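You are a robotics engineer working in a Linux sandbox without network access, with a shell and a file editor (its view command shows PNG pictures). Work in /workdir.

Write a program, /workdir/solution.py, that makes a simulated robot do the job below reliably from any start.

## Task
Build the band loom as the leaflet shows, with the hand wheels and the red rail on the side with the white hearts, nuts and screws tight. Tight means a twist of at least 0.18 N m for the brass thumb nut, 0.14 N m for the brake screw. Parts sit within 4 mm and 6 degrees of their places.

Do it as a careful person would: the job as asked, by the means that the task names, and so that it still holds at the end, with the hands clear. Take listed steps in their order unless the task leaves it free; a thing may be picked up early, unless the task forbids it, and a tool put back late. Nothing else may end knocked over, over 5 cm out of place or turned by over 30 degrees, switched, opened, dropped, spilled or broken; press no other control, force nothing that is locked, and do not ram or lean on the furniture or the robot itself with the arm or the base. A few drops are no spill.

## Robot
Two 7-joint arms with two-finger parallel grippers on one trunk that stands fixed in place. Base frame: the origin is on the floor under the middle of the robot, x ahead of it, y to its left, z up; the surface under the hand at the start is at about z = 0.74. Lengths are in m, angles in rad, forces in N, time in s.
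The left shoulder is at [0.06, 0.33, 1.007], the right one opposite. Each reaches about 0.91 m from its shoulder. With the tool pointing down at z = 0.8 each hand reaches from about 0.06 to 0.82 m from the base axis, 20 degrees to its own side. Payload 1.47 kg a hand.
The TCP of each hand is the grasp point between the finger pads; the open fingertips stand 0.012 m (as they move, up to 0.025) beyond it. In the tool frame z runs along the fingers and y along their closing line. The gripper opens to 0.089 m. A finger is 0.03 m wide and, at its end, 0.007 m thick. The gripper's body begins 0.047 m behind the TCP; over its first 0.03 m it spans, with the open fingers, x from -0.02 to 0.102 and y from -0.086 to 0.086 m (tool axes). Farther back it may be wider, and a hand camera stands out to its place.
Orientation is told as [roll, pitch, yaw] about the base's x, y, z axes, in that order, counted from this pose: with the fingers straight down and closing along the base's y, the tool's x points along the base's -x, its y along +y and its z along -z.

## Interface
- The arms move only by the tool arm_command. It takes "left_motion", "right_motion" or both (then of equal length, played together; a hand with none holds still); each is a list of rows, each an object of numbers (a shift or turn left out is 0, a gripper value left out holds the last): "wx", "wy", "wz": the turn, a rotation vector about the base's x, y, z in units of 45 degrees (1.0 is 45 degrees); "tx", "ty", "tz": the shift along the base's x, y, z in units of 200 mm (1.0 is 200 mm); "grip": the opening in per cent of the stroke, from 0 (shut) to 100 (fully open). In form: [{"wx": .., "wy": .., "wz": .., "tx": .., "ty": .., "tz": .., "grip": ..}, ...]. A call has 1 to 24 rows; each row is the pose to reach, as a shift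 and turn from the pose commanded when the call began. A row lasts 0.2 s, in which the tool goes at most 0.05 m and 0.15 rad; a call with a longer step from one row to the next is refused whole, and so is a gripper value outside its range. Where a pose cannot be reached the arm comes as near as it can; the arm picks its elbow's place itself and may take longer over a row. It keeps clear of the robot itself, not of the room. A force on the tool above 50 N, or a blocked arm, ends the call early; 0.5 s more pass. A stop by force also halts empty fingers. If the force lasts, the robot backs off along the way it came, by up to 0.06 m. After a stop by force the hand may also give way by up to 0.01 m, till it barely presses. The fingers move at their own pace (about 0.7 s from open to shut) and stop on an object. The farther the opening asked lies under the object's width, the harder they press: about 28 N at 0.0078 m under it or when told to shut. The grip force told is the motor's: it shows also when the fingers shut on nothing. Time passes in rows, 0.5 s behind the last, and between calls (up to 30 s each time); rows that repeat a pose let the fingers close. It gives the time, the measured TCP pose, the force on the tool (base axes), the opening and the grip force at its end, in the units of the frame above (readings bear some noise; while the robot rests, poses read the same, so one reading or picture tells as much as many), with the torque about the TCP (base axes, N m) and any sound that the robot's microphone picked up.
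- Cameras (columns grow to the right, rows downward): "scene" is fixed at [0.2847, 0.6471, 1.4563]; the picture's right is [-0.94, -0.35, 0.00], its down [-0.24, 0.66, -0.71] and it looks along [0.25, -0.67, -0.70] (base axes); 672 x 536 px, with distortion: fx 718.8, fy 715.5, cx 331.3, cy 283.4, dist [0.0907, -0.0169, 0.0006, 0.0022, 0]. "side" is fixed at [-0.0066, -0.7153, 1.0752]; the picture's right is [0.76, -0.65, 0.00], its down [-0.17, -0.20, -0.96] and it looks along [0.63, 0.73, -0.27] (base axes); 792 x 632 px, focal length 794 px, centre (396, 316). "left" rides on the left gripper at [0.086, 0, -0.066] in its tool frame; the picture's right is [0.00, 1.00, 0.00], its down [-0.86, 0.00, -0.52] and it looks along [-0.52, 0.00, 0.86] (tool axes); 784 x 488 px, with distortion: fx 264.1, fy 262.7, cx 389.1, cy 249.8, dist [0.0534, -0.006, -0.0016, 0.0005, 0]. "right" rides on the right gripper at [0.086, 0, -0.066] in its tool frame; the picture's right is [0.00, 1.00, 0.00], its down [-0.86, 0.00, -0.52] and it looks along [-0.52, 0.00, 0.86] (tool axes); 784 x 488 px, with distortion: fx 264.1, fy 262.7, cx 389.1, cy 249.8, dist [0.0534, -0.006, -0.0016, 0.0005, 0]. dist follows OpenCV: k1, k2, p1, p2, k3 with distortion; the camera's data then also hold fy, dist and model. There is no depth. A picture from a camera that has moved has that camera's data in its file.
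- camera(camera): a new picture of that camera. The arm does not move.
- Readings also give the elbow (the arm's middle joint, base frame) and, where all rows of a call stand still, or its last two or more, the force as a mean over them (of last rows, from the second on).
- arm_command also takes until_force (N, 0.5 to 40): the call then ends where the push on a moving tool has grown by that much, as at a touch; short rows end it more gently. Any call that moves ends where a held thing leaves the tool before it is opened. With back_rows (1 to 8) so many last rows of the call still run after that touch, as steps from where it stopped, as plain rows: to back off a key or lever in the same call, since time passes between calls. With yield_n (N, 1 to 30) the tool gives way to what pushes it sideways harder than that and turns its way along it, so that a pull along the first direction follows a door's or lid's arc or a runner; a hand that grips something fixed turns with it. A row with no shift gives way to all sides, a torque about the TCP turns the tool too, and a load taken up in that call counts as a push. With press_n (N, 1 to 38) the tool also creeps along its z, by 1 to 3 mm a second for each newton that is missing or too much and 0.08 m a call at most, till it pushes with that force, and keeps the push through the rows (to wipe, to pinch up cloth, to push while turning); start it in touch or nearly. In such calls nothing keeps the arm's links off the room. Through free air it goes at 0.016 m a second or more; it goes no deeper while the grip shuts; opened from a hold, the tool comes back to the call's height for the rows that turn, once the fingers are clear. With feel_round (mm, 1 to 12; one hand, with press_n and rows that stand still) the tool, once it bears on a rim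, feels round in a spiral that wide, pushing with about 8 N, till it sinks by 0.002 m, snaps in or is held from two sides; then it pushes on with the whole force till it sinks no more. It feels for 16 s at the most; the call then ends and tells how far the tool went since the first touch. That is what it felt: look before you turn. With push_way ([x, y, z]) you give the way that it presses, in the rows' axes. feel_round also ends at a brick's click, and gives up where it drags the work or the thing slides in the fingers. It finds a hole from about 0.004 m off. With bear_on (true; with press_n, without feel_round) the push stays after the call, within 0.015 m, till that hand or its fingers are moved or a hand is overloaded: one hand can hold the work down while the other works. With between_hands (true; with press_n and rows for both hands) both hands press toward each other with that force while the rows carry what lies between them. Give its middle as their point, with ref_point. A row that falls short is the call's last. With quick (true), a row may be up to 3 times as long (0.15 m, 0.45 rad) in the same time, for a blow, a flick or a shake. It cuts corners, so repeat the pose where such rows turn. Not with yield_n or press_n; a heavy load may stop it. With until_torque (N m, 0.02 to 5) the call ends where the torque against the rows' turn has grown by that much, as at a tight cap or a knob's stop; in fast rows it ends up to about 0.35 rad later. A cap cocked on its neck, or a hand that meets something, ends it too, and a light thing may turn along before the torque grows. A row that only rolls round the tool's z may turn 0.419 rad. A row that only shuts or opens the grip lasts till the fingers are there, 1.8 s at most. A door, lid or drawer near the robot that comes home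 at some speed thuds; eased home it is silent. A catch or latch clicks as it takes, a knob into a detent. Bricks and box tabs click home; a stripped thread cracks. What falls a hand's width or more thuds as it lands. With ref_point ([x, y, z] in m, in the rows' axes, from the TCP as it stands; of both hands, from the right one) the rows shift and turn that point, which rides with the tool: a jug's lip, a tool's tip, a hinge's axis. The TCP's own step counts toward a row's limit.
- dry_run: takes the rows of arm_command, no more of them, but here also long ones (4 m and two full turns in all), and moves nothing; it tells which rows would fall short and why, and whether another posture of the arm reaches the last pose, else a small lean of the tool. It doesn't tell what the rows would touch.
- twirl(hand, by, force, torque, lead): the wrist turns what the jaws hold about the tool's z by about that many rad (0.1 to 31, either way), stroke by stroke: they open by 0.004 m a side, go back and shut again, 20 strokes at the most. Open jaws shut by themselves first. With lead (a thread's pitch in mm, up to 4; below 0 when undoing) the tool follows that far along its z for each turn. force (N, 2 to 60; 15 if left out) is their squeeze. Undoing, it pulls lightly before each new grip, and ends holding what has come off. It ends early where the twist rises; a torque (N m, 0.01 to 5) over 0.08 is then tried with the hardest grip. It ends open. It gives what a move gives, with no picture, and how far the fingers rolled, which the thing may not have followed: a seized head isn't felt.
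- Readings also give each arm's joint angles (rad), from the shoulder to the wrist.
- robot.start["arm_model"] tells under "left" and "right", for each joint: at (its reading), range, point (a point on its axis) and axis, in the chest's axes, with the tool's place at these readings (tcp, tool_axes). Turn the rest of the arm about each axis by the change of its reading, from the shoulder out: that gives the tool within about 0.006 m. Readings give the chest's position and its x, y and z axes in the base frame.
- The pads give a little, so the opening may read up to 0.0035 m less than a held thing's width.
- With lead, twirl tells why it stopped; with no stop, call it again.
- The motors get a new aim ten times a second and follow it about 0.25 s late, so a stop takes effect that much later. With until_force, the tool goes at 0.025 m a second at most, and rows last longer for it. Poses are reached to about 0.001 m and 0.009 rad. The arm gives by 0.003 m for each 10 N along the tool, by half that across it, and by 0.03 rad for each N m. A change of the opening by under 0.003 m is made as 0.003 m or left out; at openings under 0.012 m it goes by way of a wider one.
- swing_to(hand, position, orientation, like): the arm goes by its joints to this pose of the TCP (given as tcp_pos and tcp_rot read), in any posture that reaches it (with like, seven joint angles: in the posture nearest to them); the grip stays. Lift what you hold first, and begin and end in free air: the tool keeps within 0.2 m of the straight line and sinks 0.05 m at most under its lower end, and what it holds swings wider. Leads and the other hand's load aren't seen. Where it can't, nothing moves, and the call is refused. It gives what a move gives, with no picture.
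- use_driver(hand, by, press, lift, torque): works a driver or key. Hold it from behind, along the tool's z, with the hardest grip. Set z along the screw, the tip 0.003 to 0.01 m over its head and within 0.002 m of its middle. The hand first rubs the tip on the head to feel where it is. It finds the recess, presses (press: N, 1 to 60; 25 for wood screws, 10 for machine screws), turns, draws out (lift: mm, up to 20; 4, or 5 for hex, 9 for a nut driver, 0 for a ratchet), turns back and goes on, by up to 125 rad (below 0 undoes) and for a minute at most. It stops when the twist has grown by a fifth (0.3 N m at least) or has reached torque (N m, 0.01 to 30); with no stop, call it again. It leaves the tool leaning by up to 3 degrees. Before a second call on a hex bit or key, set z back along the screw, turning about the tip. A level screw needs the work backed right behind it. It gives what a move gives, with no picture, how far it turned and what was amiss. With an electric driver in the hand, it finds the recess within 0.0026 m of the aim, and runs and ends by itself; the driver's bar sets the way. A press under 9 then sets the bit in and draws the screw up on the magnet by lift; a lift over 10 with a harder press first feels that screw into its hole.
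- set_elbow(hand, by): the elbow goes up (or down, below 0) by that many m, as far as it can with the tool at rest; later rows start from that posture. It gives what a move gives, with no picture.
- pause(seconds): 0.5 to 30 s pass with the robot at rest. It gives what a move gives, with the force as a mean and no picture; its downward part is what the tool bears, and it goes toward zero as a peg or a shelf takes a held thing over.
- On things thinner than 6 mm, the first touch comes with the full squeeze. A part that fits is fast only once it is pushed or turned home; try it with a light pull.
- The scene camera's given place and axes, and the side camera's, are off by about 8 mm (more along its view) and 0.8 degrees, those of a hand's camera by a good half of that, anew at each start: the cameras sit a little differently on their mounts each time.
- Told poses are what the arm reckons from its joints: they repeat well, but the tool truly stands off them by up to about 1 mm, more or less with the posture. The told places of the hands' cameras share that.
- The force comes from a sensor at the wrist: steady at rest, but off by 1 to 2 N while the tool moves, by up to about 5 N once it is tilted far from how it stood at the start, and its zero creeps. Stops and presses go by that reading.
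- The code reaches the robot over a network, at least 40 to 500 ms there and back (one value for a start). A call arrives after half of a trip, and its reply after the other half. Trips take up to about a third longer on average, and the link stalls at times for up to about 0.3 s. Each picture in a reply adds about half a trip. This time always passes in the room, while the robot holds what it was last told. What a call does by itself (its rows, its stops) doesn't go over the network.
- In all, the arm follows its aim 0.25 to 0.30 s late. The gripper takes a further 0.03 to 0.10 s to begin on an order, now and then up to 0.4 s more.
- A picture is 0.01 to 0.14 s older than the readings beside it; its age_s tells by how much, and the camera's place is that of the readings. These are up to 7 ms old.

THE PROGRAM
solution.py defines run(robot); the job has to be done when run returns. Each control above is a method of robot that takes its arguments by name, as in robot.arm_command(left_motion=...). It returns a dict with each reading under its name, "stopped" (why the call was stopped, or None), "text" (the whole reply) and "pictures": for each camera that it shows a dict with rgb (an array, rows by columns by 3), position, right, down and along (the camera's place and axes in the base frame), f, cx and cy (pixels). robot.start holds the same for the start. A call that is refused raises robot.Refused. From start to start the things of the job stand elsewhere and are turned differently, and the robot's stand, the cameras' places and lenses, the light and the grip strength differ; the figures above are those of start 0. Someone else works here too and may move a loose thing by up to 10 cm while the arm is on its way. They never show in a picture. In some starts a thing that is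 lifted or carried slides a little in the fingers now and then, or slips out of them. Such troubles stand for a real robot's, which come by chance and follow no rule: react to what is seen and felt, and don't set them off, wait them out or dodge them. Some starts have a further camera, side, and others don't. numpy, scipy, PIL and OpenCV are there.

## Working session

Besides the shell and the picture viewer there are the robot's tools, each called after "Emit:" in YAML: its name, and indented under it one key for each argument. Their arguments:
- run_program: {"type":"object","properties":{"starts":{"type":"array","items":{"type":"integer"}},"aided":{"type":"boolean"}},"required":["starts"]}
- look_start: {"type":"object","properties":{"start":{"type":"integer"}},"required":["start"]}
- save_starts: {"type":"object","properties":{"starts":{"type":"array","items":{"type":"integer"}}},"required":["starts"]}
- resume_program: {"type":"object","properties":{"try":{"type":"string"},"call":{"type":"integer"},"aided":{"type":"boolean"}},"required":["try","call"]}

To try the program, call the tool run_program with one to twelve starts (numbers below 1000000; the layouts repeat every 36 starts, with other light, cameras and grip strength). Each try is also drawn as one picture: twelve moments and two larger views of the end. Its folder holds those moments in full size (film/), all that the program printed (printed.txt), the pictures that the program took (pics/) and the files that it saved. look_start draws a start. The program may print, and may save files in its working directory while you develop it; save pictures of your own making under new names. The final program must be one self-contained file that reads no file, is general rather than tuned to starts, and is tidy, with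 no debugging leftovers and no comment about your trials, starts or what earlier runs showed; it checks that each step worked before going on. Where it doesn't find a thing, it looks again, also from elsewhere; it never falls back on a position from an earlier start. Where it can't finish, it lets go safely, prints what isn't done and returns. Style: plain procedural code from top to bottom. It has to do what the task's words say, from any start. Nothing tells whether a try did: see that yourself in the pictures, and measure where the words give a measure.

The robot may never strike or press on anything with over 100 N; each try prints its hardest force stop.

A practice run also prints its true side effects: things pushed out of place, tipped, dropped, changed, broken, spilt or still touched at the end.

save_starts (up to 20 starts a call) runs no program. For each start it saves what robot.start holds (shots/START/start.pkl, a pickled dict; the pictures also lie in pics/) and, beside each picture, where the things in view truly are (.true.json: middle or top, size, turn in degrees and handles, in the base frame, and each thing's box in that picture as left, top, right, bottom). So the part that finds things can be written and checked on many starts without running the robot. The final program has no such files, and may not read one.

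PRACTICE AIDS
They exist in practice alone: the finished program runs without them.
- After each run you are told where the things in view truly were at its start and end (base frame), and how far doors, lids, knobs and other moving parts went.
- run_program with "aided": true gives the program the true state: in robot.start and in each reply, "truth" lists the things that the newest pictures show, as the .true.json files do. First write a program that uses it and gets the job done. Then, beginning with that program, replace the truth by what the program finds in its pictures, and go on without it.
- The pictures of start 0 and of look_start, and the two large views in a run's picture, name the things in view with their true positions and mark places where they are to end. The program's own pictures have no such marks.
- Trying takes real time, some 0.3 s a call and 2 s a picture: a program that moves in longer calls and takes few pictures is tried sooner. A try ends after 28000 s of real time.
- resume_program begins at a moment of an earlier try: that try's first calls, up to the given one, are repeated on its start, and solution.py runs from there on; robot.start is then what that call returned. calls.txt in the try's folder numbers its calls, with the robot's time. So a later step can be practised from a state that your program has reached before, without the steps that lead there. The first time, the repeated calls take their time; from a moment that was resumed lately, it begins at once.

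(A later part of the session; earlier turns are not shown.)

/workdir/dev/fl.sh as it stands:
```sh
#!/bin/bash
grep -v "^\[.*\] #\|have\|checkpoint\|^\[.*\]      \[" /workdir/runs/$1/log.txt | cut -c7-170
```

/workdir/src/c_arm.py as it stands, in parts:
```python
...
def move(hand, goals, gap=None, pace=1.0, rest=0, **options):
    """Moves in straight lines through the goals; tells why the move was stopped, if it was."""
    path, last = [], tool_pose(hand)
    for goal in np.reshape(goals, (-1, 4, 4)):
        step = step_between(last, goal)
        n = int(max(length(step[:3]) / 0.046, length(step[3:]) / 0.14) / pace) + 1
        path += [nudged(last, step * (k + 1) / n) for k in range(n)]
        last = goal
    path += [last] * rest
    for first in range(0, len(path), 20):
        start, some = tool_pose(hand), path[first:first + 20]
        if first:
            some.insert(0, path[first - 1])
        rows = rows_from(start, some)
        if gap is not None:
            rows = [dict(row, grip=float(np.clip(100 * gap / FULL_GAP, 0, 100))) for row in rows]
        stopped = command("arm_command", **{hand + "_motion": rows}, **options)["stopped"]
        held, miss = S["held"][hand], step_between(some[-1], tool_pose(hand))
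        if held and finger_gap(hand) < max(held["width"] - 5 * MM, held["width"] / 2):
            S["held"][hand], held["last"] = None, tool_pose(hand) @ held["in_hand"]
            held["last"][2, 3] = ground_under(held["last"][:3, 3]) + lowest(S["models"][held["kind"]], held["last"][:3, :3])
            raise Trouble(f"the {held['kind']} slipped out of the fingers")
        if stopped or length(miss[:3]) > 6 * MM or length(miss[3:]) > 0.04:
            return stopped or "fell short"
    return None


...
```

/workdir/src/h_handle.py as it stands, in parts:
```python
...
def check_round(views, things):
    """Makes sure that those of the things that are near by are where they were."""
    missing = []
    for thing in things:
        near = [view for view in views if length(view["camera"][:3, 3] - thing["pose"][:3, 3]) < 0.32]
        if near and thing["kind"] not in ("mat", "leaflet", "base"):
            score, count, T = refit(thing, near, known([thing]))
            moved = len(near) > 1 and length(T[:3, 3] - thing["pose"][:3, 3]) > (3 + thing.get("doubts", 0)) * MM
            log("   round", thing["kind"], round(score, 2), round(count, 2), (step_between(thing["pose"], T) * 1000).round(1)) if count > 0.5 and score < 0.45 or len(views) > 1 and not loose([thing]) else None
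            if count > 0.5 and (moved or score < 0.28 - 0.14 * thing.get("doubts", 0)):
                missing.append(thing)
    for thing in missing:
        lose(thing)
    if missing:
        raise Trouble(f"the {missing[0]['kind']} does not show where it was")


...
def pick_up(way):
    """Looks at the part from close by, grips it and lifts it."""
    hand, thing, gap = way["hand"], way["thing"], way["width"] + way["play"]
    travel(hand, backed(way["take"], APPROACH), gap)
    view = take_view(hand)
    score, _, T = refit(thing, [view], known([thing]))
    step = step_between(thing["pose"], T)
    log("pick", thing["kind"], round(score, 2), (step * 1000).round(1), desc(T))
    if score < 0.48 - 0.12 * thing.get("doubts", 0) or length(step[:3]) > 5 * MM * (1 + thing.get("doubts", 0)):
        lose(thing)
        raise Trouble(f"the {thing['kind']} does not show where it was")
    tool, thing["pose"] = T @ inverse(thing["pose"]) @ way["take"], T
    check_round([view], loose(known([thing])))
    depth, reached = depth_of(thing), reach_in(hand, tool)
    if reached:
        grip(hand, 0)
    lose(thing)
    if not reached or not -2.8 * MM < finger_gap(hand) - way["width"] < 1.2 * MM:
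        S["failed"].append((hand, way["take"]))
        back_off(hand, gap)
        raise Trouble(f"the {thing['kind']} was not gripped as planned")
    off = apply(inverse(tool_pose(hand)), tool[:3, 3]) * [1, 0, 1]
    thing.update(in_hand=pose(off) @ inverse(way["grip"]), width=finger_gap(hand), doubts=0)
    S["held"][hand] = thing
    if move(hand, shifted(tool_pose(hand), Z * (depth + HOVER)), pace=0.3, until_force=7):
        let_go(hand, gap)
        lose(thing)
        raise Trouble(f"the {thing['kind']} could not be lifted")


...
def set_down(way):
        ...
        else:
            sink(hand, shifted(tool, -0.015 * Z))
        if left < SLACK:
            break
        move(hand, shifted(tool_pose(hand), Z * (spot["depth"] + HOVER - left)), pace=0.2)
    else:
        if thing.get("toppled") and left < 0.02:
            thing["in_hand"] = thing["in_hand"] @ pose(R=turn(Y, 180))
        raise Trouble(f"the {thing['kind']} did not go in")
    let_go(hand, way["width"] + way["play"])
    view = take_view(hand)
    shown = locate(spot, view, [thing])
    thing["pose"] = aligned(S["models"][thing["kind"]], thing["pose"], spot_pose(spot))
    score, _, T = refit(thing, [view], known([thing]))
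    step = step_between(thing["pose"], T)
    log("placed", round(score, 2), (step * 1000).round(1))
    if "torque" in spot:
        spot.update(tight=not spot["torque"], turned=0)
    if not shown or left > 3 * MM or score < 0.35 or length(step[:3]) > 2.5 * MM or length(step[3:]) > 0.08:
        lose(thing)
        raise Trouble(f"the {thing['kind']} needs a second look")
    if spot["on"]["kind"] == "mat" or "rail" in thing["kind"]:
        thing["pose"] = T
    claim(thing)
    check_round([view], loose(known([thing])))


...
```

```bash
cd /workdir && cat src/d_see.py; cat dev/rec.py; cat dev/build.py
```

```text
# ---------------------------------------------------------------- pictures

def make_view(picture, hand, tool, levers, gap):
    """A picture freed of its distortion, with its edges and the part of it that the fingers leave free."""
    f, cx, cy = picture["f"], picture["cx"], picture["cy"]
    height, width = picture["rgb"].shape[:2]
    lens, ideal = (np.array([[f, 0, cx], [0, fy, cy], [0, 0, 1]]) for fy in (picture.get("fy", f), f))
    u, v = cv2.initUndistortRectifyMap(lens, np.array(picture.get("dist", np.zeros(5)), float), None, ideal,
                                       (width, height), cv2.CV_32FC1)
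    rgb = cv2.GaussianBlur(cv2.remap(picture["rgb"].astype(np.float32), u, v, cv2.INTER_CUBIC), (0, 0), 0.6)
    axes = Rotation.from_matrix(np.array([picture["right"], picture["down"], picture["along"]]).T).as_matrix()
    view = dict(hand=hand, told=tool, levers=levers, on_tool=inverse(tool) @ pose(picture["position"], axes), gap=gap, f=f,
                centre=np.array([cx, cy]), rgb=np.clip(rgb + 0.5, 0, 255).astype(np.uint8),
                framed=(u > 3) & (u < width - 4) & (v > 3) & (v < height - 4))
    place_view(view)
    fingers = np.zeros((height, width), np.uint8)
    for box in finger_model(gap)["boxes"]:
        corners = project(view, apply(view["tool"], list(itertools.product(*box.T))))[0]
        cv2.fillConvexPoly(fingers, cv2.convexHull(corners.astype(np.int32)), 1)
    view["free"] = view["framed"] & (cv2.dilate(fingers, np.ones((9, 9))) == 0)
    dx, dy = (cv2.Sobel(rgb, cv2.CV_32F, *order) for order in ((1, 0), (0, 1)))
    heading = np.arctan2((2 * dx * dy).sum(2), (dx * dx - dy * dy).sum(2)) / 2 + np.pi / 2
    edges = cv2.Canny(dx.astype(np.int16), dy.astype(np.int16), 22, 40, L2gradient=True) > 0
    view["edges"] = np.where(edges & view["free"], (heading * 16 / np.pi).astype(int) % 16, -9).astype(np.int8)
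    return view


def take_view(hand):
    picture = command("camera", camera=hand)["pictures"][hand]
    return make_view(picture, hand, *joint_state(hand), finger_gap(hand))


def place_view(view):
    """Sets where the tool and its camera truly stood, by the calibration."""
    view["tool"] = nudged(view["told"], view["levers"] @ S["zero"][view["hand"]])
    view["camera"] = view["tool"] @ view["on_tool"] @ S["mount"][view["hand"]]


def project(view, points):
    """Pixels of points, and the points in the camera's frame."""
    local = apply(inverse(view["camera"]), points)
    return local[..., :2] / np.maximum(local[..., 2:], 1e-3) * view["f"] + view["centre"], local


def at_pixels(image, uv):
    """The picture's values at pixels; those outside it read as its border."""
    height, width = image.shape[:2]
    return image[np.clip(uv[..., 1] + 0.5, 0, height - 1).astype(int), np.clip(uv[..., 0] + 0.5, 0, width - 1).astype(int)]


def has_colour(rgb, colour):
    """Which pixels of a picture have the colour."""
    hue, saturation, brightness = cv2.split(cv2.cvtColor(rgb * np.float32(1 / 255), cv2.COLOR_RGB2HSV))
    return np.any([((hue - h0) % 360 <= h1 - h0) & (saturation >= s0) & (saturation <= s1) & (brightness >= b0)
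                   & (brightness <= b1) for h0, h1, s0, s1, b0, b1 in COLOURS[colour]], 0)


def edge_distances(view, coloured):
    """For 8 headings, each pixel's distance in quarter pixels to an edge that runs that way beside the colour."""
    edges = np.where(cv2.dilate(coloured, np.ones((5, 5))) > 0, view["edges"], -9)
    away = (((edges < 0) | ((edges - 2 * k + 1) & 15 > 3)).astype(np.uint8) for k in range(8))
    return np.array([cv2.convertScaleAbs(np.minimum(cv2.distanceTransform(a, cv2.DIST_L2, 3), 63), alpha=4) for a in away])


def outline_match(model, poses, view, slack, edges=None):
    """For many poses: the share of the outline that is in the picture, and the share that lies near edges."""
    T = (inverse(view["camera"]) @ poses).astype(np.float32)
    if edges is None:
        way = -unit(np.einsum("nij,ni->nj", T[:, :3, :3], T[:, :3, 3]))
        row = np.minimum(np.arccos(np.clip(way[:, 2], -1, 1)) * 12 / np.pi, 11).astype(int)
        column = (np.arctan2(way[:, 1], way[:, 0]) * 12 / np.pi + 12).astype(int) % 24
        edges = outline_table(model)[row * 24 + column]
    turned = edges.reshape(*edges.shape[:-2], -1, 3).astype(np.float32) @ np.swapaxes(T[:, :3, :3], 1, 2)
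    points, tangents = turned[:, 0::2] + T[:, None, :3, 3], turned[:, 1::2]
    depth = np.maximum(points[..., 2], 1e-3)
    x, y = points[..., 0] / depth, points[..., 1] / depth
    heading = np.arctan2(tangents[..., 1] - y * tangents[..., 2], tangents[..., 0] - x * tangents[..., 2])
    height, width = view["free"].shape
    u = np.clip(x * view["f"] + np.float32(view["centre"][0] + 0.5), 0, width - 1).astype(np.int32)
    v = np.clip(y * view["f"] + np.float32(view["centre"][1] + 0.5), 0, height - 1).astype(np.int32)
    shown = view["free"][v, u]
    away = view["distances"][(heading * (8 / np.pi) + 8).astype(np.int32) % 8, v, u]
    near = 1 - away / np.minimum(6 + 4 * slack * view["f"] / depth, 250)
    return shown.mean(1), (shown * np.maximum(near, 0)).mean(1)


def unhidden(view, points, others):
    """Which points none of the other things hides."""
    eye, seen = view["camera"][:3, 3], np.ones(len(points), bool)
    sight = unit(points - eye)
    for other in others:
        model, back = S["models"][other["kind"]], inverse(other["pose"])
        close = np.flatnonzero(length(np.cross(sight, other["pose"][:3, 3] - eye)) < model["radius"])
        if len(close) and other["kind"] != "mat":
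            seen[close] &= ~blocked(model, apply(back, points[close]), apply(back, eye), -0.4 * MM)
    return seen


def shown_edges(model, T, view, others):
    """The model's edge points that a view shows, in the model's frame."""
    eye = view["camera"][:3, 3]
    edges = visible_edges(model, apply(inverse(T), eye))
    points, back = apply(T, edges[:, :3]), inverse(view["tool"])
    keep = at_pixels(view["framed"], project(view, points)[0])
    keep &= ~blocked(finger_model(view["gap"]), apply(back, points), apply(back, eye), 1 * MM)
    return edges[keep][unhidden(view, points[keep], others)]


def edge_misses(edges, T, view, radius):
    """How far across, in pixels, the nearest picture edge is from each model edge point, and how that changes."""
    points = apply(T, edges[:, :3])
    uv, local = project(view, points)
    along = unit(project(view, points + 0.2 * MM * edges[:, 3:] @ T[:3, :3].T)[0] - uv)
    across = along[:, ::-1] * [-1, 1]
    offsets = np.arange(-np.ceil(radius) - 1, np.ceil(radius) + 1.1, 0.5)
    grid = (uv[:, None, None] + across[:, None, None] * offsets[:, None]
            + along[:, None, None] * np.array([-1, 1])[:, None, None]).astype(np.float32).reshape(len(uv), -1, 2)
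    strips = cv2.remap(view["rgb"], grid, None, cv2.INTER_CUBIC).astype(np.float32).reshape(len(uv), 2, -1, 3)
    profile = strips.mean(1)
    slope = length(profile[:, 2:] - profile[:, :-2])
    before, peak, after = slope[:, :-2], slope[:, 1:-1], slope[:, 2:]
    straight = length(strips[:, 0, 2:-2] - strips[:, 1, 2:-2]) < peak + 3
    offsets = offsets[2:-2] + 0.25 * (before - after) / np.minimum(before - 2 * peak + after, -1e-6)
    merit = np.where((peak >= before) & (peak > after) & (peak > 4) & straight & (np.abs(offsets) < radius),
                     peak / (peak + 8) * np.exp(-(offsets / radius) ** 2), 0)
    best = np.arange(len(uv)), merit.argmax(1)
    pull = np.c_[across, -(across * local[:, :2]).sum(1) / local[:, 2]] * view["f"] / local[:, 2:]
    miss = np.where(merit[best] > 0, offsets[best], 0)
    weight = np.where(merit[best] > 0, peak[best] / (peak[best] + 8) / (1 + (3 * miss / radius) ** 2), 0)
    outward = pull @ view["camera"][:3, :3].T
    return dict(miss=miss, weight=weight, by_thing=np.c_[outward, np.cross(points - T[:3, 3], outward)],
                by_camera=-np.c_[pull, np.cross(local, pull)])


def fit_pose(kind, T, views, others=(), radii=(4, 3, 2, 1.5, 1.5), spread=(0.02, 0.02, 0.02, 0.5, 0.5, 0.5), axes=np.eye(3)):
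    """Moves a model onto the edges in the views; spread tells how far it may shift and turn along the axes."""
    model, start = S["models"][kind], T
    both = np.kron(np.eye(2), axes)
    prior = both @ np.diag(1 / np.square(spread)) @ both.T
    for k, radius in enumerate(radii):
        if k % 2 == 0:
            shown = [(view, shown_edges(model, T, view, others)) for view in views]
        H, g = prior.copy(), prior @ step_between(T, start)
        for view, edges in shown:
            if len(edges) > 5:
                e = edge_misses(edges, T, view, radius)
                H += e["by_thing"].T * e["weight"] @ e["by_thing"]
                g += e["by_thing"].T * e["weight"] @ e["miss"]
        T = nudged(T, np.linalg.solve(H, g))
    return T


def colour_share(model, T, view, others):
    """How well the thing's colour shows where it should, from 0 to 1."""
    shares = [1]
    for patch, colour in model["patches"]:
        points = apply(T, patch)
        uv = project(view, points)[0]
        coloured = has_colour(at_pixels(view["rgb"], uv)[None], colour)[0]
        coloured = coloured[unhidden(view, points, others) & at_pixels(view["free"], uv)]
        shares.append((coloured.sum() + 1) / (0.7 * len(coloured) + 1))
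    return min(shares)


def agreement(kind, T, views, others=(), radius=2.5, cap=np.inf):
    """How well the views bear out a thing at a pose, from 0 to 1, and how many whole views of it they hold.

    It counts no more than cap times what its edges along any one axis score, for stripes can mimic the long ones.
    """
    model, found, shown = S["models"][kind], np.zeros(3), np.zeros(3)
    for view in views:
        edges = shown_edges(model, T, view, others)
        if len(edges) > 5:
            e = edge_misses(edges, T, view, radius)
            shares = edges[:, 3:] ** 2 / len(visible_edges(model, apply(inverse(T), view["camera"][:3, 3])))
            on_edges = (e["weight"] > 0) * np.exp(-(e["miss"] / (0.48 * radius)) ** 2)
            found, shown = found + on_edges @ shares * colour_share(model, T, view, others), shown + shares.sum(0)
    score = found.sum() / max(shown.sum(), 1e-9)
    return min(score, cap * np.min((found + 0.05 * score + 1e-9) / (shown + 0.05))), shown.sum()
"""dev: logging and recording around the src modules"""
import lib,pickle,time,traceback,numpy as np,cv2,resource
from lib import S,desc
T0=time.time(); NP=[0]; TRUTH=[None]
def log(*a):
    with open('log.txt','a') as f: print(f"[{time.time()-T0:4.0f} {S['reading']['time'] if 'reading' in S else 0:4.0f}]",*a,file=f)
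lib.log=log
lib.say=lambda *a:None
_cmd=lib.command; NC=[0]
def command(control,**k):
    try: r=_cmd(control,**k)
    except Exception as e: log('REFUSED',control,str(e)[:300]); raise
    NC[0]+=1
    if control=='camera':
        h=k['camera']; p=dict(r['pictures'][h]); p['rgb']=cv2.imencode('.png',p['rgb'])[1]; TRUTH[0]=r.get('truth')
        with open('rec.bin','ab') as f: pickle.dump(dict(picture=p,hand=h,tool=lib.joint_state(h)[0],levers=lib.joint_state(h)[1],gap=lib.finger_gap(h),truth=r.get('truth'),call=NC[0],mount=dict(S['mount']),zero=dict(S['zero']),things=[dict(kind=t['kind'],pose=t['pose']) for t in S['things']],held=S['held'][h] and dict(kind=S['held'][h]['kind'],in_hand=S['held'][h]['in_hand'],width=S['held'][h]['width'])),f)
        log(f'#{NC[0]} picture {NP[0]}',h); NP[0]+=1
    else:
        h=k.get('hand') or ('left' if 'left_motion' in k else 'right')
        o={a:b for a,b in k.items() if a not in('hand','left_motion','right_motion','position','orientation','like','push_way')}
        log(f"#{NC[0]} {control[:5]} {h[0]} n={len(k.get(h+'_motion',[]))} {o or ''} p={np.round(np.array(r[h+'_tcp_pos'])*1000,1).tolist()} r={np.round(np.degrees(r[h+'_tcp_rot'])).astype(int).tolist()} F={r[h+'_contact_force']} gap={r[h+'_finger_gap']*1000:.1f} q357={np.round(r[h+'_joint angles'],1)[[2,4,6]].tolist()} {(r['stopped'] or '').replace('the force on the tool changed by as much as was asked; the commanded pose now lies on the row','touch').split(chr(39)+'s line')[0]}")
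        extra=[l for l in r['text'].split('\n') if l and not l.startswith(('left_','right_','chest','time','left joints','right joints','stopped','truth'))]
        if extra: log('    ',extra)
    return r
lib.command=command
lib.desc=desc
def checkpoint(tag=''):
    if S['reading']['time']>3300: raise RuntimeError('dev time cap')
    pickle.dump({k:v for k,v in S.items() if k not in('robot','models')},open(f'state{NC[0]}.pkl','wb')); log(f'=== checkpoint {NC[0]} {tag} {resource.getrusage(0).ru_maxrss>>10}MB cpu {time.process_time():.0f}')
    if NC[0] and not S.get('listed'):
        S['listed']=1
        for t in S['things']: log('  have',t['kind'],desc(t['pose']),round(t.get('merit',0),2))
lib.checkpoint=checkpoint
def restore(robot,path):
    S.update(pickle.load(open(path,'rb'))); S['robot']=robot; S['reading']=robot.start
    S['models']={k:lib.make_model(v) for k,v in lib.SHAPES.items()}; NC[0]=int(path.split('state')[-1][:-4])
def show_truth(kinds=None):
    for t in (TRUTH[0] or []):
        k=lib.NAMES.get(t['name'],t['name'])
        if kinds is None or k in kinds: log('   truth',k,t['centre'],t.get('yaw'),t.get('tilt'))
def guarded(f,*a):
    try: f(*a)
    except Exception: print(traceback.format_exc()[-900:]); log(traceback.format_exc())
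    log('END')
"""build.py final|dev -> /workdir/solution.py"""
import sys,glob,re
src=''.join(open(f).read() for f in sorted(glob.glob('/workdir/src/*.py')))
if sys.argv[1]=='final':
    lines=[l for l in src.split('\n') if not re.match(r'\s*(log|checkpoint)\(',l)]
    src='\n'.join(lines).replace('say(','print(')
    src=re.sub(r'\n+(# -{20})',r'\n\n\n\1',src)
else:
    rec=open('/workdir/dev/rec.py').read().split('\n',1)[1]
    rec=rec.replace('import lib,','import ').replace('from lib import S,desc\n','')
    rec=re.sub(r'^lib\.(\w+)=\1\n','',rec,flags=re.M).replace('lib.','')
    desc=re.search(r'^def desc.*?\n.*?\n',open('/workdir/dev/lib.py').read(),re.M|re.S)[0]
    src+='\n\n'+desc+rec+'\n_run=run\ndef run(robot): guarded(_run,robot)\n'
open(sys.argv[2] if len(sys.argv)>2 else '/workdir/solution.py','w').write(src)
```

```bash
cd /workdir && for r in runs/018_* runs/020_* runs/021_*; do awk -v r=${r#runs/} '/PLAN/{p=$0; sub(/.*PLAN /,"",p)} /SLID/{s=$0; sub(/.*in hand /,"",s); printf "%s | %s | %s", r, p, s; pend=1; next} pend&&/left |placed|TROUBLE|in hand/&&!/PLAN/&&!/picture/{s=$0; sub(/^\[[^]]*\] /,"",s); printf " -> %s\n", substr(s,1,38); pend=0}' $r/log.txt; done | sed 's/  */ /g' | cut -c1-190 | grep "screw\|nut\|washer"
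```

```text
018_start120 | nut right 1.5 final | 0.64 [ 1.1 -0.6 0. -0.2] 0.65 [ 0.2 -0.6 0.6 -105.3] SLID -> in hand 0.75 [-0.1 0. -0. 0. ] 0.5
018_start120 | nut left 3.3 final | 0.44 [0.1 0.5 0.2 0.2] 0.45 [ -0.5 0.7 0.2 115.9] SLID -> in hand 0.64 [-0. -0.4 0. -0.2] 0.4
020_start173 | screw left 3.6 final | 0.42 [ 0. -1.2 -0.1 -0. ] 0.44 [ 0.6 -1.2 -1.2 -190.9] SLID -> in hand 0.60 [ 0.1 0.2 -0. 0.1] 0.4
021_start193 | screw left 3.1 final | 0.34 [ 0.1 0.5 -0.1 -0.3] 0.42 [ 1.2 0.3 0.5 -146.8] SLID -> in hand 0.50 [ 0.5 -1. 0. 0.2] 0.4
021_start195 | screw left 2.6 final | 0.33 [ 0.9 1.5 -0.1 0.2] 0.44 [ -0.3 1.5 -1.6 -125.1] SLID -> in hand 0.68 [ 0.6 -0.1 -0. -0.3] 0.5
021_start198 | screw left 3.6 final | 0.44 [1.7 1.7 0.2 0.1] 0.48 [ -0.9 1.8 -0.3 -156.6] SLID -> in hand 0.50 [ 1.9 0.1 0.2 -0.4] 0.3
021_start198 | screw left 3.6 final | 0.53 [-0.1 -0.5 0. -0.5] 0.53 [ -0.2 -0.5 -0.2 -28.7] SLID -> #598 arm_c l n=20 {'until_force': 4} p
021_start198 | screw left 3.0 final | 0.45 [-1.8 -0.1 -0. -0.1] 0.57 [ -0.4 -0.7 -4.1 -58.1] SLID -> in hand 0.74 [ 0. -0.3 0. -0.1] 0.5
021_start204 | screw left 3.1 final | 0.35 [ 0. -0.1 0.1 0.1] 0.40 [ 1.000e-01 1.000e-01 -1.000e-01 -1.183e+02] SLID -> in hand 0.46 [ 1.3 -0. -0.1 0.1] 0.2
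021_start204 | screw left 3.2 final | 0.51 [-2.1 -0. -0. -0.1] 0.56 [ -0.9 0.6 -4.4 -46. ] SLID -> in hand 0.73 [ 0.2 -0.4 0. -0.1] 0.5
```

```bash
cd /workdir && for r in runs/018_* runs/020_* runs/021_*; do echo "== ${r#runs/}: $(grep TROUBLE $r/log.txt | sed 's/.*TROUBLE the //; s/ does not show where it was/?/; s/ slipped out of the fingers/ SLIP/; s/ did not go in/ NOGO/; s/ needs a second look/ 2nd/; s/ was not gripped as planned/ NOGRIP/' | cut -c1-40 | tr '\n' ';')"; done
```

```text
== 018_start113: notched post SLIP;[ 990  292] TROUBLE no way to grip the n;[1007  310] TROUBLE no way to grip the n;[1023  326] TROUBLE no way to grip the n;[1038  342] TROUBLE no way to grip the n;[1054  358] TROUBLE no way to grip the n;[1070  374] TROUBLE no way to grip the n;[1086  390] TROUBLE no way to grip the n;[1101  406] TROUBLE no way to grip the n;[1116  422] TROUBLE no way to grip the n;
== 018_start114: grooved post SLIP;left hand was stopped on its way: fell s;left hand was stopped on its way: fell s;screw?;screw SLIP;
== 018_start117: screw 2nd;left hand was stopped on its way: fell s;screw?;
== 018_start120: notched post 2nd;[1069  344] TROUBLE no way to grip the n;notched post NOGRIP;notched post NOGRIP;red rail NOGRIP;nut?;nut?;screw 2nd;
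== 018_start124: grooved post?;screw?;
== 018_start125: screw NOGRIP;screw 2nd;
== 018_start126: grooved post NOGO;blue rail SLIP;[2466 1043] TROUBLE no way to grip the b;[2484 1059] TROUBLE no way to grip the b;[2502 1074] TROUBLE no way to grip the b;[2520 1090] TROUBLE no way to grip the b;[2539 1104] TROUBLE no way to grip the b;[2557 1120] TROUBLE no way to grip the b;[2575 1135] TROUBLE no way to grip the b;[2591 1150] TROUBLE no way to grip the b;[2607 1165] TROUBLE no way to grip the b;
== 018_start127: blue rail NOGRIP;blue rail NOGRIP;blue rail NOGRIP;blue rail NOGRIP;blue rail NOGRIP;
== 018_start129: screw?;screw?;
== 018_start131: [1306  455] TROUBLE no way to grip the b;[1324  475] TROUBLE no way to grip the b;[1338  487] TROUBLE no way to grip the b;[1354  499] TROUBLE no way to grip the b;[1374  516] TROUBLE no way to grip the b;[1387  528] TROUBLE no way to grip the b;[1403  540] TROUBLE no way to grip the b;[1419  554] TROUBLE no way to grip the b;[1435  567] TROUBLE no way to grip the b;[1449  580] TROUBLE no way to grip the b;
== 018_start138: notched post SLIP;right hand was stopped on its way: fell ;right hand was stopped on its way: fell ;right hand was stopped on its way: fell ;right hand was stopped on its way: fell ;right hand was stopped on its way: fell ;right hand was stopped on its way: fell ;right hand was stopped on its way: fell ;right hand was stopped on its way: fell ;right hand was stopped on its way: fell ;right hand was stopped on its way: fell ;
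== 020_start146: washer SLIP;heddle 2nd;
== 020_start149: red rail SLIP;[1204  497] TROUBLE no way to grip the r;[1224  512] TROUBLE no way to grip the r;[1245  527] TROUBLE no way to grip the r;[1266  542] TROUBLE no way to grip the r;[1286  558] TROUBLE no way to grip the r;[1305  572] TROUBLE no way to grip the r;[1325  586] TROUBLE no way to grip the r;[1347  601] TROUBLE no way to grip the r;[1369  618] TROUBLE no way to grip the r;
== 020_start152: grooved post 2nd;
== 020_start158: screw?;screw SLIP;heddle 2nd;
== 020_start159: notched post 2nd;grooved post?;warp beam SLIP;[1363  646] TROUBLE no way to grip the w;[1380  661] TROUBLE no way to grip the w;[1399  678] TROUBLE no way to grip the w;[1416  691] TROUBLE no way to grip the w;[1432  705] TROUBLE no way to grip the w;[1448  718] TROUBLE no way to grip the w;[1464  732] TROUBLE no way to grip the w;[1479  745] TROUBLE no way to grip the w;[1494  758] TROUBLE no way to grip the w;
== 020_start164: 
== 020_start167: grooved post SLIP;grooved post SLIP;grooved post SLIP;grooved post SLIP;blue rail 2nd;nut does not show on its thread;washer?;[2044  980] TROUBLE no way to grip the w;[2149 1071] TROUBLE no way to grip the w;[2165 1084] TROUBLE no way to grip the w;[2234 1140] TROUBLE no way to grip the w;[2322 1215] TROUBLE no way to grip the w;[2357 1240] TROUBLE no way to grip the w;[2376 1255] TROUBLE no way to grip the w;[2392 1268] TROUBLE no way to grip the w;[2483 1339] TROUBLE no way to grip the w;
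== 020_start170: notched post SLIP;screw?;nut SLIP;screw SLIP;screw 2nd;screw?;screw 2nd;
== 020_start173: screw?;screw NOGO;screw 2nd;
== 020_start174: screw 2nd;
== 020_start177: notched post 2nd;notched post 2nd;notched post NOGO;notched post?;notched post?;notched post has slid too far in the fin;screw 2nd;screw 2nd;screw?;screw could not be lifted;screw SLIP;nut?;washer?;[6089 3410] TROUBLE no way to grip the w;washer was not found;washer was not found;washer was not found;washer?;screw?;washer was not found;washer NOGRIP;nut SLIP;washer?;washer was not found;washer was not found;[7501 4876] TROUBLE no way to grip the w;washer was not found;[7772 5152] TROUBLE no way to grip the w;[7957 5351] TROUBLE no way to grip the w;washer?;washer?;washer was not found;
== 021_start184: 
== 021_start185: notched post 2nd;blue rail 2nd;washer 2nd;nut 2nd;screw?;screw 2nd;heddle NOGRIP;heddle 2nd;[3589 2048] TROUBLE no way to grip the h;heddle was not found;[4027 2490] TROUBLE no way to grip the h;heddle was not found;[4416 2868] TROUBLE no way to grip the h;[4426 2878] TROUBLE no way to grip the h;heddle was not found;[4764 3196] TROUBLE no way to grip the h;
== 021_start187: [ 848  240] TROUBLE no way to grip the n;[ 860  252] TROUBLE no way to grip the n;[ 871  262] TROUBLE no way to grip the n;[ 883  273] TROUBLE no way to grip the n;[ 893  283] TROUBLE no way to grip the n;[ 903  292] TROUBLE no way to grip the n;[ 913  303] TROUBLE no way to grip the n;[ 923  314] TROUBLE no way to grip the n;[ 934  325] TROUBLE no way to grip the n;[ 944  336] TROUBLE no way to grip the n;
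== 021_start190: screw?;
== 021_start191: screw 2nd;
== 021_start193: grooved post SLIP;grooved post 2nd;blue rail SLIP;nut SLIP;screw SLIP;screw?;screw?;screw 2nd;screw?;
== 021_start195: screw?;screw?;screw 2nd;
== 021_start198: grooved post?;blue rail SLIP;screw 2nd;screw?;screw NOGO;screw NOGO;screw 2nd;
== 021_start202: 
== 021_start203: blue rail SLIP;screw NOGRIP;screw NOGRIP;screw NOGRIP;screw NOGRIP;screw NOGRIP;screw NOGRIP;screw NOGRIP;screw NOGRIP;screw NOGRIP;screw NOGRIP;
== 021_start204: nut 2nd;screw?;screw?;screw NOGO;screw NOGO;screw 2nd;screw 2nd;screw?;[4564 2488] TROUBLE no way to grip the s;
```

```bash
cd /workdir && for r in runs/018_* runs/020_* runs/021_*; do awk -v r=${r#runs/} '/PLAN/{p=$0; sub(/.*PLAN /,"",p)} /SLID/{s=$0; sub(/.*in hand /,"",s); printf "%s | %s | %s", r, p, s; pend=1; next} pend&&/\] left |\] placed|TROUBLE/{s=$0; sub(/^\[[^]]*\] /,"",s); printf " -> %s\n", substr(s,1,12); pend=0}' $r/log.txt; done | sed 's/  */ /g' | cut -c1-210 | grep -v "screw\|nut\|washer"; cat dev/s6.py; cat dev/s5.py
```

```text
018_start114 | notched post left 1.5 final | 0.46 [-1.8 0.3 -0. 0.1] 0.52 [ -0.9 0.4 -13.8 -16.8] SLID -> left 0.2 aim
018_start120 | grooved post left 6.5 stop | 0.51 [-1.9 0.7 -0.1 -1. ] 0.55 [ -0.5 0.8 -1.2 -20.8] SLID -> placed 0.87 
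018_start138 | notched post left 5.0 stop | 0.43 [-1.4 0.1 -0.1 -0.4] 0.56 [ -0.9 0.4 -0.9 -74.7] SLID -> placed 0.8 [
020_start146 | notched post left 5.0 stop | 0.60 [-0.4 0.3 -0. 0.1] 0.63 [-0.8 0.3 -6.2 0.4] SLID -> placed 0.78 
020_start159 | notched post left 1.8 final | 0.65 [-0.7 -0.5 -0.1 0.6] 0.73 [ 0. -0.5 -3.6 5.1] SLID -> left -1.3 ai
020_start167 | notched post left 1.7 final | 0.57 [-0.5 -0.9 -0.1 -0.1] 0.63 [ 0.1 -0.9 -2.9 -4.4] SLID -> left -0.1 ai
020_start167 | notched post left 1.7 final | 0.39 [-2.2 -0.9 -0. 0.5] 0.52 [ -1.5 -1.1 -8.4 -36.8] SLID -> left -0.5 ai
020_start170 | notched post left 1.6 final | 0.55 [ 0.7 0.2 -0. 0.6] 0.65 [ 0.8 0.3 -3.7 2.4] SLID -> left 12.6 ai
020_start177 | notched post left 1.5 final | 0.36 [-1.7 0.8 -0. -0. ] 0.43 [-0.3 0.6 -2.8 -5.6] SLID -> left 6.0 aim
020_start177 | notched post left 3.3 final | 0.76 [-1.9 0.5 0.1 0.2] 0.78 [ 0.3 0.4 0.8 100.6] SLID -> TROUBLE the 
021_start191 | notched post left 1.5 final | 0.38 [ 0.3 0.8 -0. 0.2] 0.52 [ 1.1 0.7 -11.8 -33.4] SLID -> left -1.0 ai
021_start195 | grooved post left 1.7 final | 0.58 [ 0.3 0.1 -0.2 -0.8] 0.69 [ 2.2 0.3 -3.1 5.2] SLID -> left 0.6 aim
021_start203 | blue rail right 3.4 final | 0.69 [-0.3 -0. -0. 0.1] 0.78 [ 0.4 -0.1 -3.9 -5.5] SLID -> left 12.7 ai
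import sys,os; sys.path.insert(0,'/workdir/dev')
from lib import *
import lib
lib.log=lambda *a:None
offline()
tilt=lambda T:np.degrees(np.arccos(np.clip(T[2,2],-1,1)))
for r in pickle.load(open('dev/screws.pkl','rb')):
    v=at(r); h=r['hand']; held=dict(r['held'],pose=None); S['held'][h]=held; T0=v['tool']@held['in_hand']
    if not r['first']: continue
    w=see_in_hand(h,v); T=v['tool']@held['in_hand']; c=np.array(r['true']['centre'])
    sight=np.degrees(np.arccos(unit(v['camera'][:3,3]-T0[:3,3])@T0[:3,2]))
    loc=lambda T:((c-T[:3,3])@v['tool'][:3,:3]*1000).round(0)
    print(r['run'][:3],r['run'][9:],r['i'],f"w{held['width']*1000:.0f} sight {sight:4.0f} tilt true {r['true'].get('tilt')} before {tilt(T0):.0f} after {tilt(T):.0f} score {w:.2f}",loc(T0),loc(T))
"""collect pictures with a held screw that the truth lists"""
import sys,os; sys.path.insert(0,'/workdir/dev')
from lib import *
import lib
lib.log=lambda *a:None
offline(); out=[]
for run in sys.argv[1:]:
    run=os.path.basename(run)
    try: R=records(run)
    except Exception: continue
    for i,r in enumerate(R):
        if r['held'] and r['held']['kind']=='screw' and r['truth']:
            S['mount'],S['zero']=r['mount'],r['zero']
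            T=nudged(r['tool'],r['levers']@r['zero'][r['hand']])@r['held']['in_hand']
            tr=[t for t in r['truth'] if t['name']=='brake screw' and length(np.array(t['centre'])-T[:3,3])<0.02]
            if tr: out.append(dict(r,run=run,i=i,true=tr[0],first=not R[i-1]['held'],before=R[i-1] if not R[i-1]['held'] else None))
    del R
pickle.dump(out,open('dev/screws.pkl','wb')); print(len(out)); print(out[0]['true'])
```

```bash
cd /workdir && for r in runs/016_* runs/018_* runs/020_* runs/021_*; do awk -v r=${r#runs/} '/\] pick /{s=$0; sub(/.*\] pick /,"",s); p=s; n=0; next} {n++} /TROUBLE.*does not show where/&&n==1{pend=1; q=p} pend&&/found again/{s=$0; sub(/.*found again /,"",s); printf "%s | %s | %s\n", r, substr(q,1,120), s; pend=0}' $r/log.txt; done | sed 's/  */ /g' | cut -c1-230
```

```text
018_start114 | screw 0.36 [ -0.1 -0.4 0. -0. -0. -44.5] [319.7, -170.5, 757.4] yaw -3.2 tilt 66.0 | screw [319.0, -169.8, 756.4] yaw -10.3 tilt 61.9 0.59 True loose
018_start117 | screw 0.04 [ 0.1 -0.1 0. 0. 0. 1.1] [341.1, -180.4, 757.4] yaw -89.4 tilt 66.0 | screw [342.6, -174.8, 757.1] yaw -21.4 tilt 61.8 0.56 False loose
018_start120 | nut 0.45 [ 0.3 -1.6 0. -0. -0. 28.9] [458.4, 471.6, 751.8] yaw 97.4 tilt 90.0 | nut [458.2, 467.8, 753.1] yaw 93.8 tilt 90.0 0.55 False loose
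018_start124 | grooved post 0.12 [-0.7 0.5 -0. 0. -0. 18.4] [815.3, 299.1, 756.1] yaw -101.2 tilt 90.0 | grooved post [871.3, 215.3, 754.0] yaw 94.6 tilt 90.0 0.62 False loose
018_start129 | screw 0.47 [ 0.3 -0.2 -0. 0. 0. -17.5] [283.7, -240.3, 761.1] yaw -42.1 tilt 90.0 | screw [284.3, -240.6, 760.8] yaw -41.1 tilt 90.0 0.53 True loose
020_start158 | screw 0.47 [ 0.8 0.7 -0. 0.1 0. -40.9] [469.2, -313.8, 761.8] yaw -51.3 tilt 90.0 | screw [469.6, -312.9, 760.9] yaw -47.5 tilt 90.0 0.6 True loose
020_start159 | grooved post 0.09 [ 0.7 0.8 0. -0. 0. -23. ] [765.7, 414.9, 757.9] yaw -95.9 tilt 90.0 | grooved post [802.6, 491.2, 758.7] yaw -99.3 tilt 90.0 0.75 False loose
020_start170 | screw 0.4 [ -0.7 -0.1 0. -0.1 -0. -16.2] [434.1, -306.7, 761.7] yaw 93.0 tilt 90.0 | screw [437.0, -306.3, 761.0] yaw -92.6 tilt 90.0 0.62 True loose
020_start177 | notched post 0.12 [ 0.3 1.3 -0. -0.1 0. -10.3] [342.1, 196.3, 764.0] yaw 80.7 tilt 90.0 | notched post [355.4, 169.4, 763.2] yaw 52.1 tilt 90.0 0.53 False loose
020_start177 | notched post 0.44 [ 0.3 -2.9 -0. 0. 0. 3.1] [431.3, 281.8, 764.0] yaw -173.3 tilt 90.0 | notched post [430.8, 252.4, 761.7] yaw 80.7 tilt 90.0 0.56 False loose
020_start177 | washer 0.01 [-0.4 -0.8 0. 0.4 1.2 1. ] [552.8, 5.5, 783.1] yaw -8.9 tilt 104.8 | washer [364.8, -408.1, 754.3] yaw 89.9 tilt 111.9 0.4 False loose
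021_start185 | screw 0.43 [ 0.7 0.3 0. -0. 0. 12.7] [565.1, -223.8, 760.8] yaw 20.0 tilt 90.0 | screw [563.9, -221.8, 761.0] yaw 17.7 tilt 90.0 0.51 True loose
021_start190 | screw 0.47 [ 0.6 -0.4 -0. 0. 0. -22.8] [393.5, -411.2, 760.3] yaw -62.1 tilt 90.0 | screw [394.8, -410.0, 761.1] yaw -61.2 tilt 90.0 0.61 True loose
021_start193 | screw 0.41 [ 0.1 -0.7 -0. 0. 0. 10.5] [549.6, -266.3, 761.7] yaw -30.2 tilt 90.0 | screw [549.6, -265.5, 761.0] yaw 75.5 tilt 90.0 0.51 True loose
021_start193 | screw 0.43 [ -0.1 -0.3 -0. -0. -0.1 -17.8] [421.2, -129.4, 761.0] yaw -90.8 tilt 90.0 | screw [421.0, -128.6, 761.0] yaw -179.4 tilt 90.0 0.57 True loose
021_start193 | screw 0.42 [ 0.6 0.2 -0. 0.1 0. 2.7] [421.1, -130.0, 757.4] yaw -177.6 tilt 66.0 | screw [421.4, -130.4, 758.0] yaw -86.4 tilt 66.0 0.52 True loose
021_start195 | screw 0.01 [-0.6 -0.6 0. -0. -0. -3.3] [464.7, -280.6, 761.1] yaw 144.8 tilt 90.0 | screw [523.5, -272.3, 760.1] yaw 7.1 tilt 90.0 0.47 False loose
021_start195 | screw 0.44 [-0.1 -0.9 -0. -0. 0.1 33.8] [685.0, -336.6, 760.9] yaw 20.9 tilt 90.0 | screw [684.7, -333.4, 760.5] yaw 163.5 tilt 90.0 0.51 True loose
021_start198 | grooved post 0.47 [ 1.1 1.5 -0. 0.3 0.3 7.5] [365.9, 240.0, 782.1] yaw 45.0 tilt 0.0 | grooved post [365.7, 240.0, 781.6] yaw -135.1 tilt 0.0 0.79 True loose
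021_start198 | screw 0.41 [ 0. 1.2 0. -0. 0.1 48.8] [406.1, -329.9, 760.8] yaw 2.5 tilt 90.0 | screw [405.9, -329.1, 760.8] yaw 179.2 tilt 90.0 0.58 True loose
021_start204 | screw 0.45 [ 1.2 1.1 -0. 0. 0. 49.7] [244.8, -237.6, 760.8] yaw -40.2 tilt 90.0 | screw [244.7, -237.2, 760.5] yaw -43.4 tilt 90.0 0.57 True loose
021_start204 | screw 0.39 [ 0.9 0.5 -0. 0. 0.1 -0.4] [422.2, -129.5, 757.4] yaw 177.7 tilt 66.0 | screw [422.5, -127.3, 757.1] yaw -170.1 tilt 62.1 0.54 True loose
021_start204 | screw 0.13 [-0.8 -0.8 0. 0. -0.1 -8.4] [418.1, -130.8, 757.4] yaw -178.2 tilt 66.0 | screw [419.4, -129.7, 756.9] yaw 178.4 tilt 62.3 0.51 True loose
```

```bash
cd /workdir && bash dev/fl.sh 021_start204 | grep -n "PLAN screw" | head -3; bash dev/fl.sh 021_start204 | sed -n '/PLAN screw/,$p' | grep -v "round\|loom \|ref " | awk '/\] left /{n++; if(n>2) next} !/\] left /{n=0} {print}' | cut -c1-150 | head -120
```

```text
136:1181] PLAN screw right 4.8 stop
140:1207] PLAN screw right 4.8 stop
144:1250] PLAN screw left 2.8 final
1181] PLAN screw right 4.8 stop
1193] pick screw 0.45 [ 1.2  1.1 -0.   0.   0.  49.7] [244.8, -237.6, 760.8] yaw -40.2 tilt 90.0
1193] TROUBLE the screw does not show where it was
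1207] found again screw [244.7, -237.2, 760.5] yaw -43.4 tilt 90.0 0.57 True loose
1207] PLAN screw right 4.8 stop
1228] pick screw 0.44 [-0.1 -0.5 -0.   0.   0.  25.6] [244.6, -237.7, 760.5] yaw -41.5 tilt 90.0
1242] in hand 0.51 [1.8 0.6 0.  0.2] 0.33 [ 1.1  0.9  0.6 38.9] 
1250] placed 0.39 [  1.5   0.1  -0.   -0.    0.  -27.3]
1250] PLAN screw left 2.8 final
1262] pick screw 0.39 [ 0.9  0.5 -0.   0.   0.1 -0.4] [422.2, -129.5, 757.4] yaw 177.7 tilt 66.0
1262] TROUBLE the screw does not show where it was
1286] found again screw [422.5, -127.3, 757.1] yaw -170.1 tilt 62.1 0.54 True loose
1286] PLAN screw left 3.1 final
1301] pick screw 0.64 [-0.5  0.4 -0.1 -0.1  6.4 -7.6] [422.0, -126.9, 757.0] yaw -170.6 tilt 61.8
1315] in hand 0.35 [ 0.  -0.1  0.1  0.1] 0.40 [ 1.000e-01  1.000e-01 -1.000e-01 -1.183e+02] SLID
1318] in hand 0.46 [ 1.3 -0.  -0.1  0.1] 0.25 [ 2.000e-01  2.000e-01 -2.000e-01  2.429e+02] 
1325] left 13.5 aim, at [0.  0.  0.3 0.4] push [ 0.3 -0.3]
1328] left 13.5 aim, at [-0.4 -0.2 -0.2 -0.1] push [-0.3 -0.3]
1423] in hand 0.55 [-0.2  0.  -0.1 -0.1] 0.48 [-0.   0.3 -0.2 -7.4] 
1430] left 13.2 aim, at [ 0.   0.   0.  -0.1] push [ 0.4 -0.2]
1433] left 13.2 aim, at [-0.6  0.2  0.3 -0.1] push [ 0.1 -0.1]
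1527] TROUBLE the screw did not go in
1538] in hand 0.37 [ 0.4  1.3  0.  -0.2] 0.19 [  0.8   1.1 -10.7 161. ] 
1548] in hand 0.55 [-0.2 -1.9  0.  -0. ] 0.47 [  0.8  -1.9  -3.6 -67.7] 
1557] placed 0.38 [-1.2  0.1  0.   0.  -0.  64.9]
1557] PLAN screw left 2.7 final
1566] pick screw 0.65 [-1.7 -0.  -0.   0.  -0.1 -0.5] [416.8, -130.0, 757.4] yaw -176.6 tilt 66.0
1578] in hand 0.59 [-0.9 -0.  -0.  -0.1] 0.56 [ -0.2   0.1  -2.2 -32.1] 
1585] left 12.2 aim, at [ 0.   0.  -0.1  0.4] push [0.1 0.3]
1588] left 12.1 aim, at [ 0.2 -0.2  0.5 -0.5] push [-0.2 -0.2]
1696] in hand 0.60 [ 0.9  0.1 -0.  -0.1] 0.51 [ 0.7  0.  -6.6  0.6] 
1704] left 10.8 aim, at [0.  0.  0.2 0.1] push [-0.3  0.3]
1707] left 10.6 aim, at [-0.6 -0.  -0.4 -0.2] push [ 0.1 -0.2]
1815] TROUBLE the screw did not go in
1825] in hand 0.54 [-1.1 -0.  -0.  -0.1] 0.51 [ 0.4 -0.2 -3.8  4.4] 
1834] in hand 0.55 [ 1.2 -0.3 -0.1 -0.2] 0.39 [ -0.3  -0.4  -0.1 -59.8] 
1841] placed 0.82 [ 1.4  0.6  0.  -0.   0.  12.5]
1841] PLAN screw left 3.2 final
1856] pick screw 0.83 [ 0.   0.1  0.  -0.  -0.  -0.2] [241.3, 215.6, 757.4] yaw 90.9 tilt 66.0
1871] in hand 0.51 [-2.1 -0.  -0.  -0.1] 0.56 [ -0.9   0.6  -4.4 -46. ] SLID
1873] in hand 0.73 [ 0.2 -0.4  0.  -0.1] 0.55 [ -0.2  -0.4   0.6 -28.4] 
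1880] left 9.6 aim, at [ 0.   0.   0.1 -0.1] push [-0.3 -0.6]
1883] left 9.6 aim, at [-0.6  0.2 -0.8  0.7] push [ 0.2 -0.4]
1980] in hand 0.62 [ 0.3  0.4  0.  -0.1] 0.56 [ -0.5   0.3   1.5 -32.3] 
1987] left 8.9 aim, at [ 0.   0.   0.3 -0.1] push [-0.2  0.1]
1990] left 8.7 aim, at [-0.4  0.2 -0.8  0.4] push [0.1 0.1]
2095] placed 0.0 [-0.4  0.4 -0.  -0.6 -0.6  0. ]
2095] TROUBLE the screw needs a second look
2118] found again screw [321.4, 244.2, 764.4] yaw -171.2 tilt 180.0 0.65 False loose
2118] PLAN screw left 10.7 stop
2141] pick screw 0.73 [ 0.  -0.3  0.  -0.1 -0.1  0. ] [321.4, 243.9, 764.4] yaw -171.2 tilt 180.0
2155] in hand 0.43 [ 0.4 -0.1 -0.   0.1] 0.34 [-0.1  0.4 -3.9 86.3] 
2164] placed 0.64 [  1.3  -0.5  -0.    0.   -0.  -12.2]
2164] PLAN screw right 6.2 stop
2182] pick screw 0.55 [ -0.    0.6  -0.   -0.1   0.1 -14.9] [241.1, 215.0, 761.0] yaw -46.6 tilt 90.0
2198] in hand 0.37 [ 1.2  1.3 -0.   0. ] 0.23 [ 1.000e-01  1.300e+00 -7.000e-01 -1.044e+02] 
2206] placed 0.04 [  0.3  -0.1  -0.    0.   -0.1 -21.9]
2206] TROUBLE the screw needs a second look
2220] found again screw [417.7, -132.6, 760.9] yaw -138.7 tilt 90.0 0.59 False loose
2220] PLAN screw left 4.7 stop
2243] pick screw 0.81 [ 0.4  0.5 -0.   0.  -0.  -2.4] [418.1, -132.0, 760.9] yaw -137.8 tilt 90.0
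2256] in hand 0.64 [-0.7 -0.5 -0.   0.1] 0.46 [-0.  -0.7 -2.1 15. ] 
2264] placed 0.53 [-0.9  0.1 -0.  -0.  -0.1 32.9]
2264] PLAN screw right 3.1 final
2280] pick screw 0.13 [-0.8 -0.8  0.   0.  -0.1 -8.4] [418.1, -130.8, 757.4] yaw -178.2 tilt 66.0
2280] TROUBLE the screw does not show where it was
2296] found again screw [419.4, -129.7, 756.9] yaw 178.4 tilt 62.3 0.51 True loose
2296] PLAN screw right 2.5 final
2304] pick screw 0.9 [-0.1 -0.   0.1 -0.  -0.4 -0.2] [419.3, -129.8, 757.0] yaw 178.4 tilt 62.3
2318] in hand 0.64 [ 0.8  0.2  0.  -0. ] 0.54 [ 9.000e-01 -0.000e+00  1.000e-01  1.343e+02] 
2327] left -0.2 aim, at [ 0.   0.  -0.3 -0.5] push [-0.   0.1]
2329] placed 0.82 [ 0.1 -0.2  0.3  0.2  0.8  0. ]
2332] on thread 0.84 [ 0.1  0.1  0.2 -1.6  1.3  0. ] [340.3, 187.9, 838.3] yaw 179.5 tilt 0.1
2488] turned 36.948
2488] on thread 0.78 [ 0.1 -0.1 -6.2  1.5  2.6 -0. ] [339.8, 187.8, 831.9] yaw 179.6 tilt 0.2
2488] TROUBLE no way to grip the screw was found
2509] found again screw [363.9, -323.0, 760.6] yaw -73.8 tilt 90.0 0.57 True loose
2509] PLAN screw right 5.7 final
2528] pick screw 0.71 [ 0.4 -1.2  0.  -0.1  0.  -8.9] [364.3, -324.2, 760.6] yaw 63.9 tilt 90.0
2544] in hand 0.44 [ 1.   1.  -0.1  0. ] 0.41 [  0.6   0.8  -1.4 -65.7] 
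2553] left 0.5 aim, at [ 0.   0.  -0.2  0.7] push [-2.2  2.6]
2556] placed 0.74 [-0.4  0.1 -0.3  1.7  7.2  0.1]
2571] on thread 0.84 [-0.   0.1 -0.4 -0.7  0.4 -0. ] [339.2, -31.5, 837.5] yaw 179.7 tilt 0.1
2735] turned 37.349000000000004
2735] on thread 0.83 [ 0.  -0.1 -6.4  1.6  1.8  0. ] [339.1, -30.5, 831.6] yaw 179.5 tilt 0.2
2735] PLAN heddle right 1.7 final
2747] pick heddle 0.59 [-0.4  0.2  0.  -0.2  0.1 -5.6] [459.5, -305.0, 795.1] yaw 89.6 tilt 0.0
2758] in hand 0.56 [-0.5  0.4  0.   0.4] 0.37 [-0.1  0.5 -1.1  5.4] 
2776] left -0.9 aim, at [ 0.   0.   0.5 -0.4] push [-0.3  0.2]
2779] placed 0.71 [-0.  -1.   0.   0.1  0.1 -0.6]
2805] END
```

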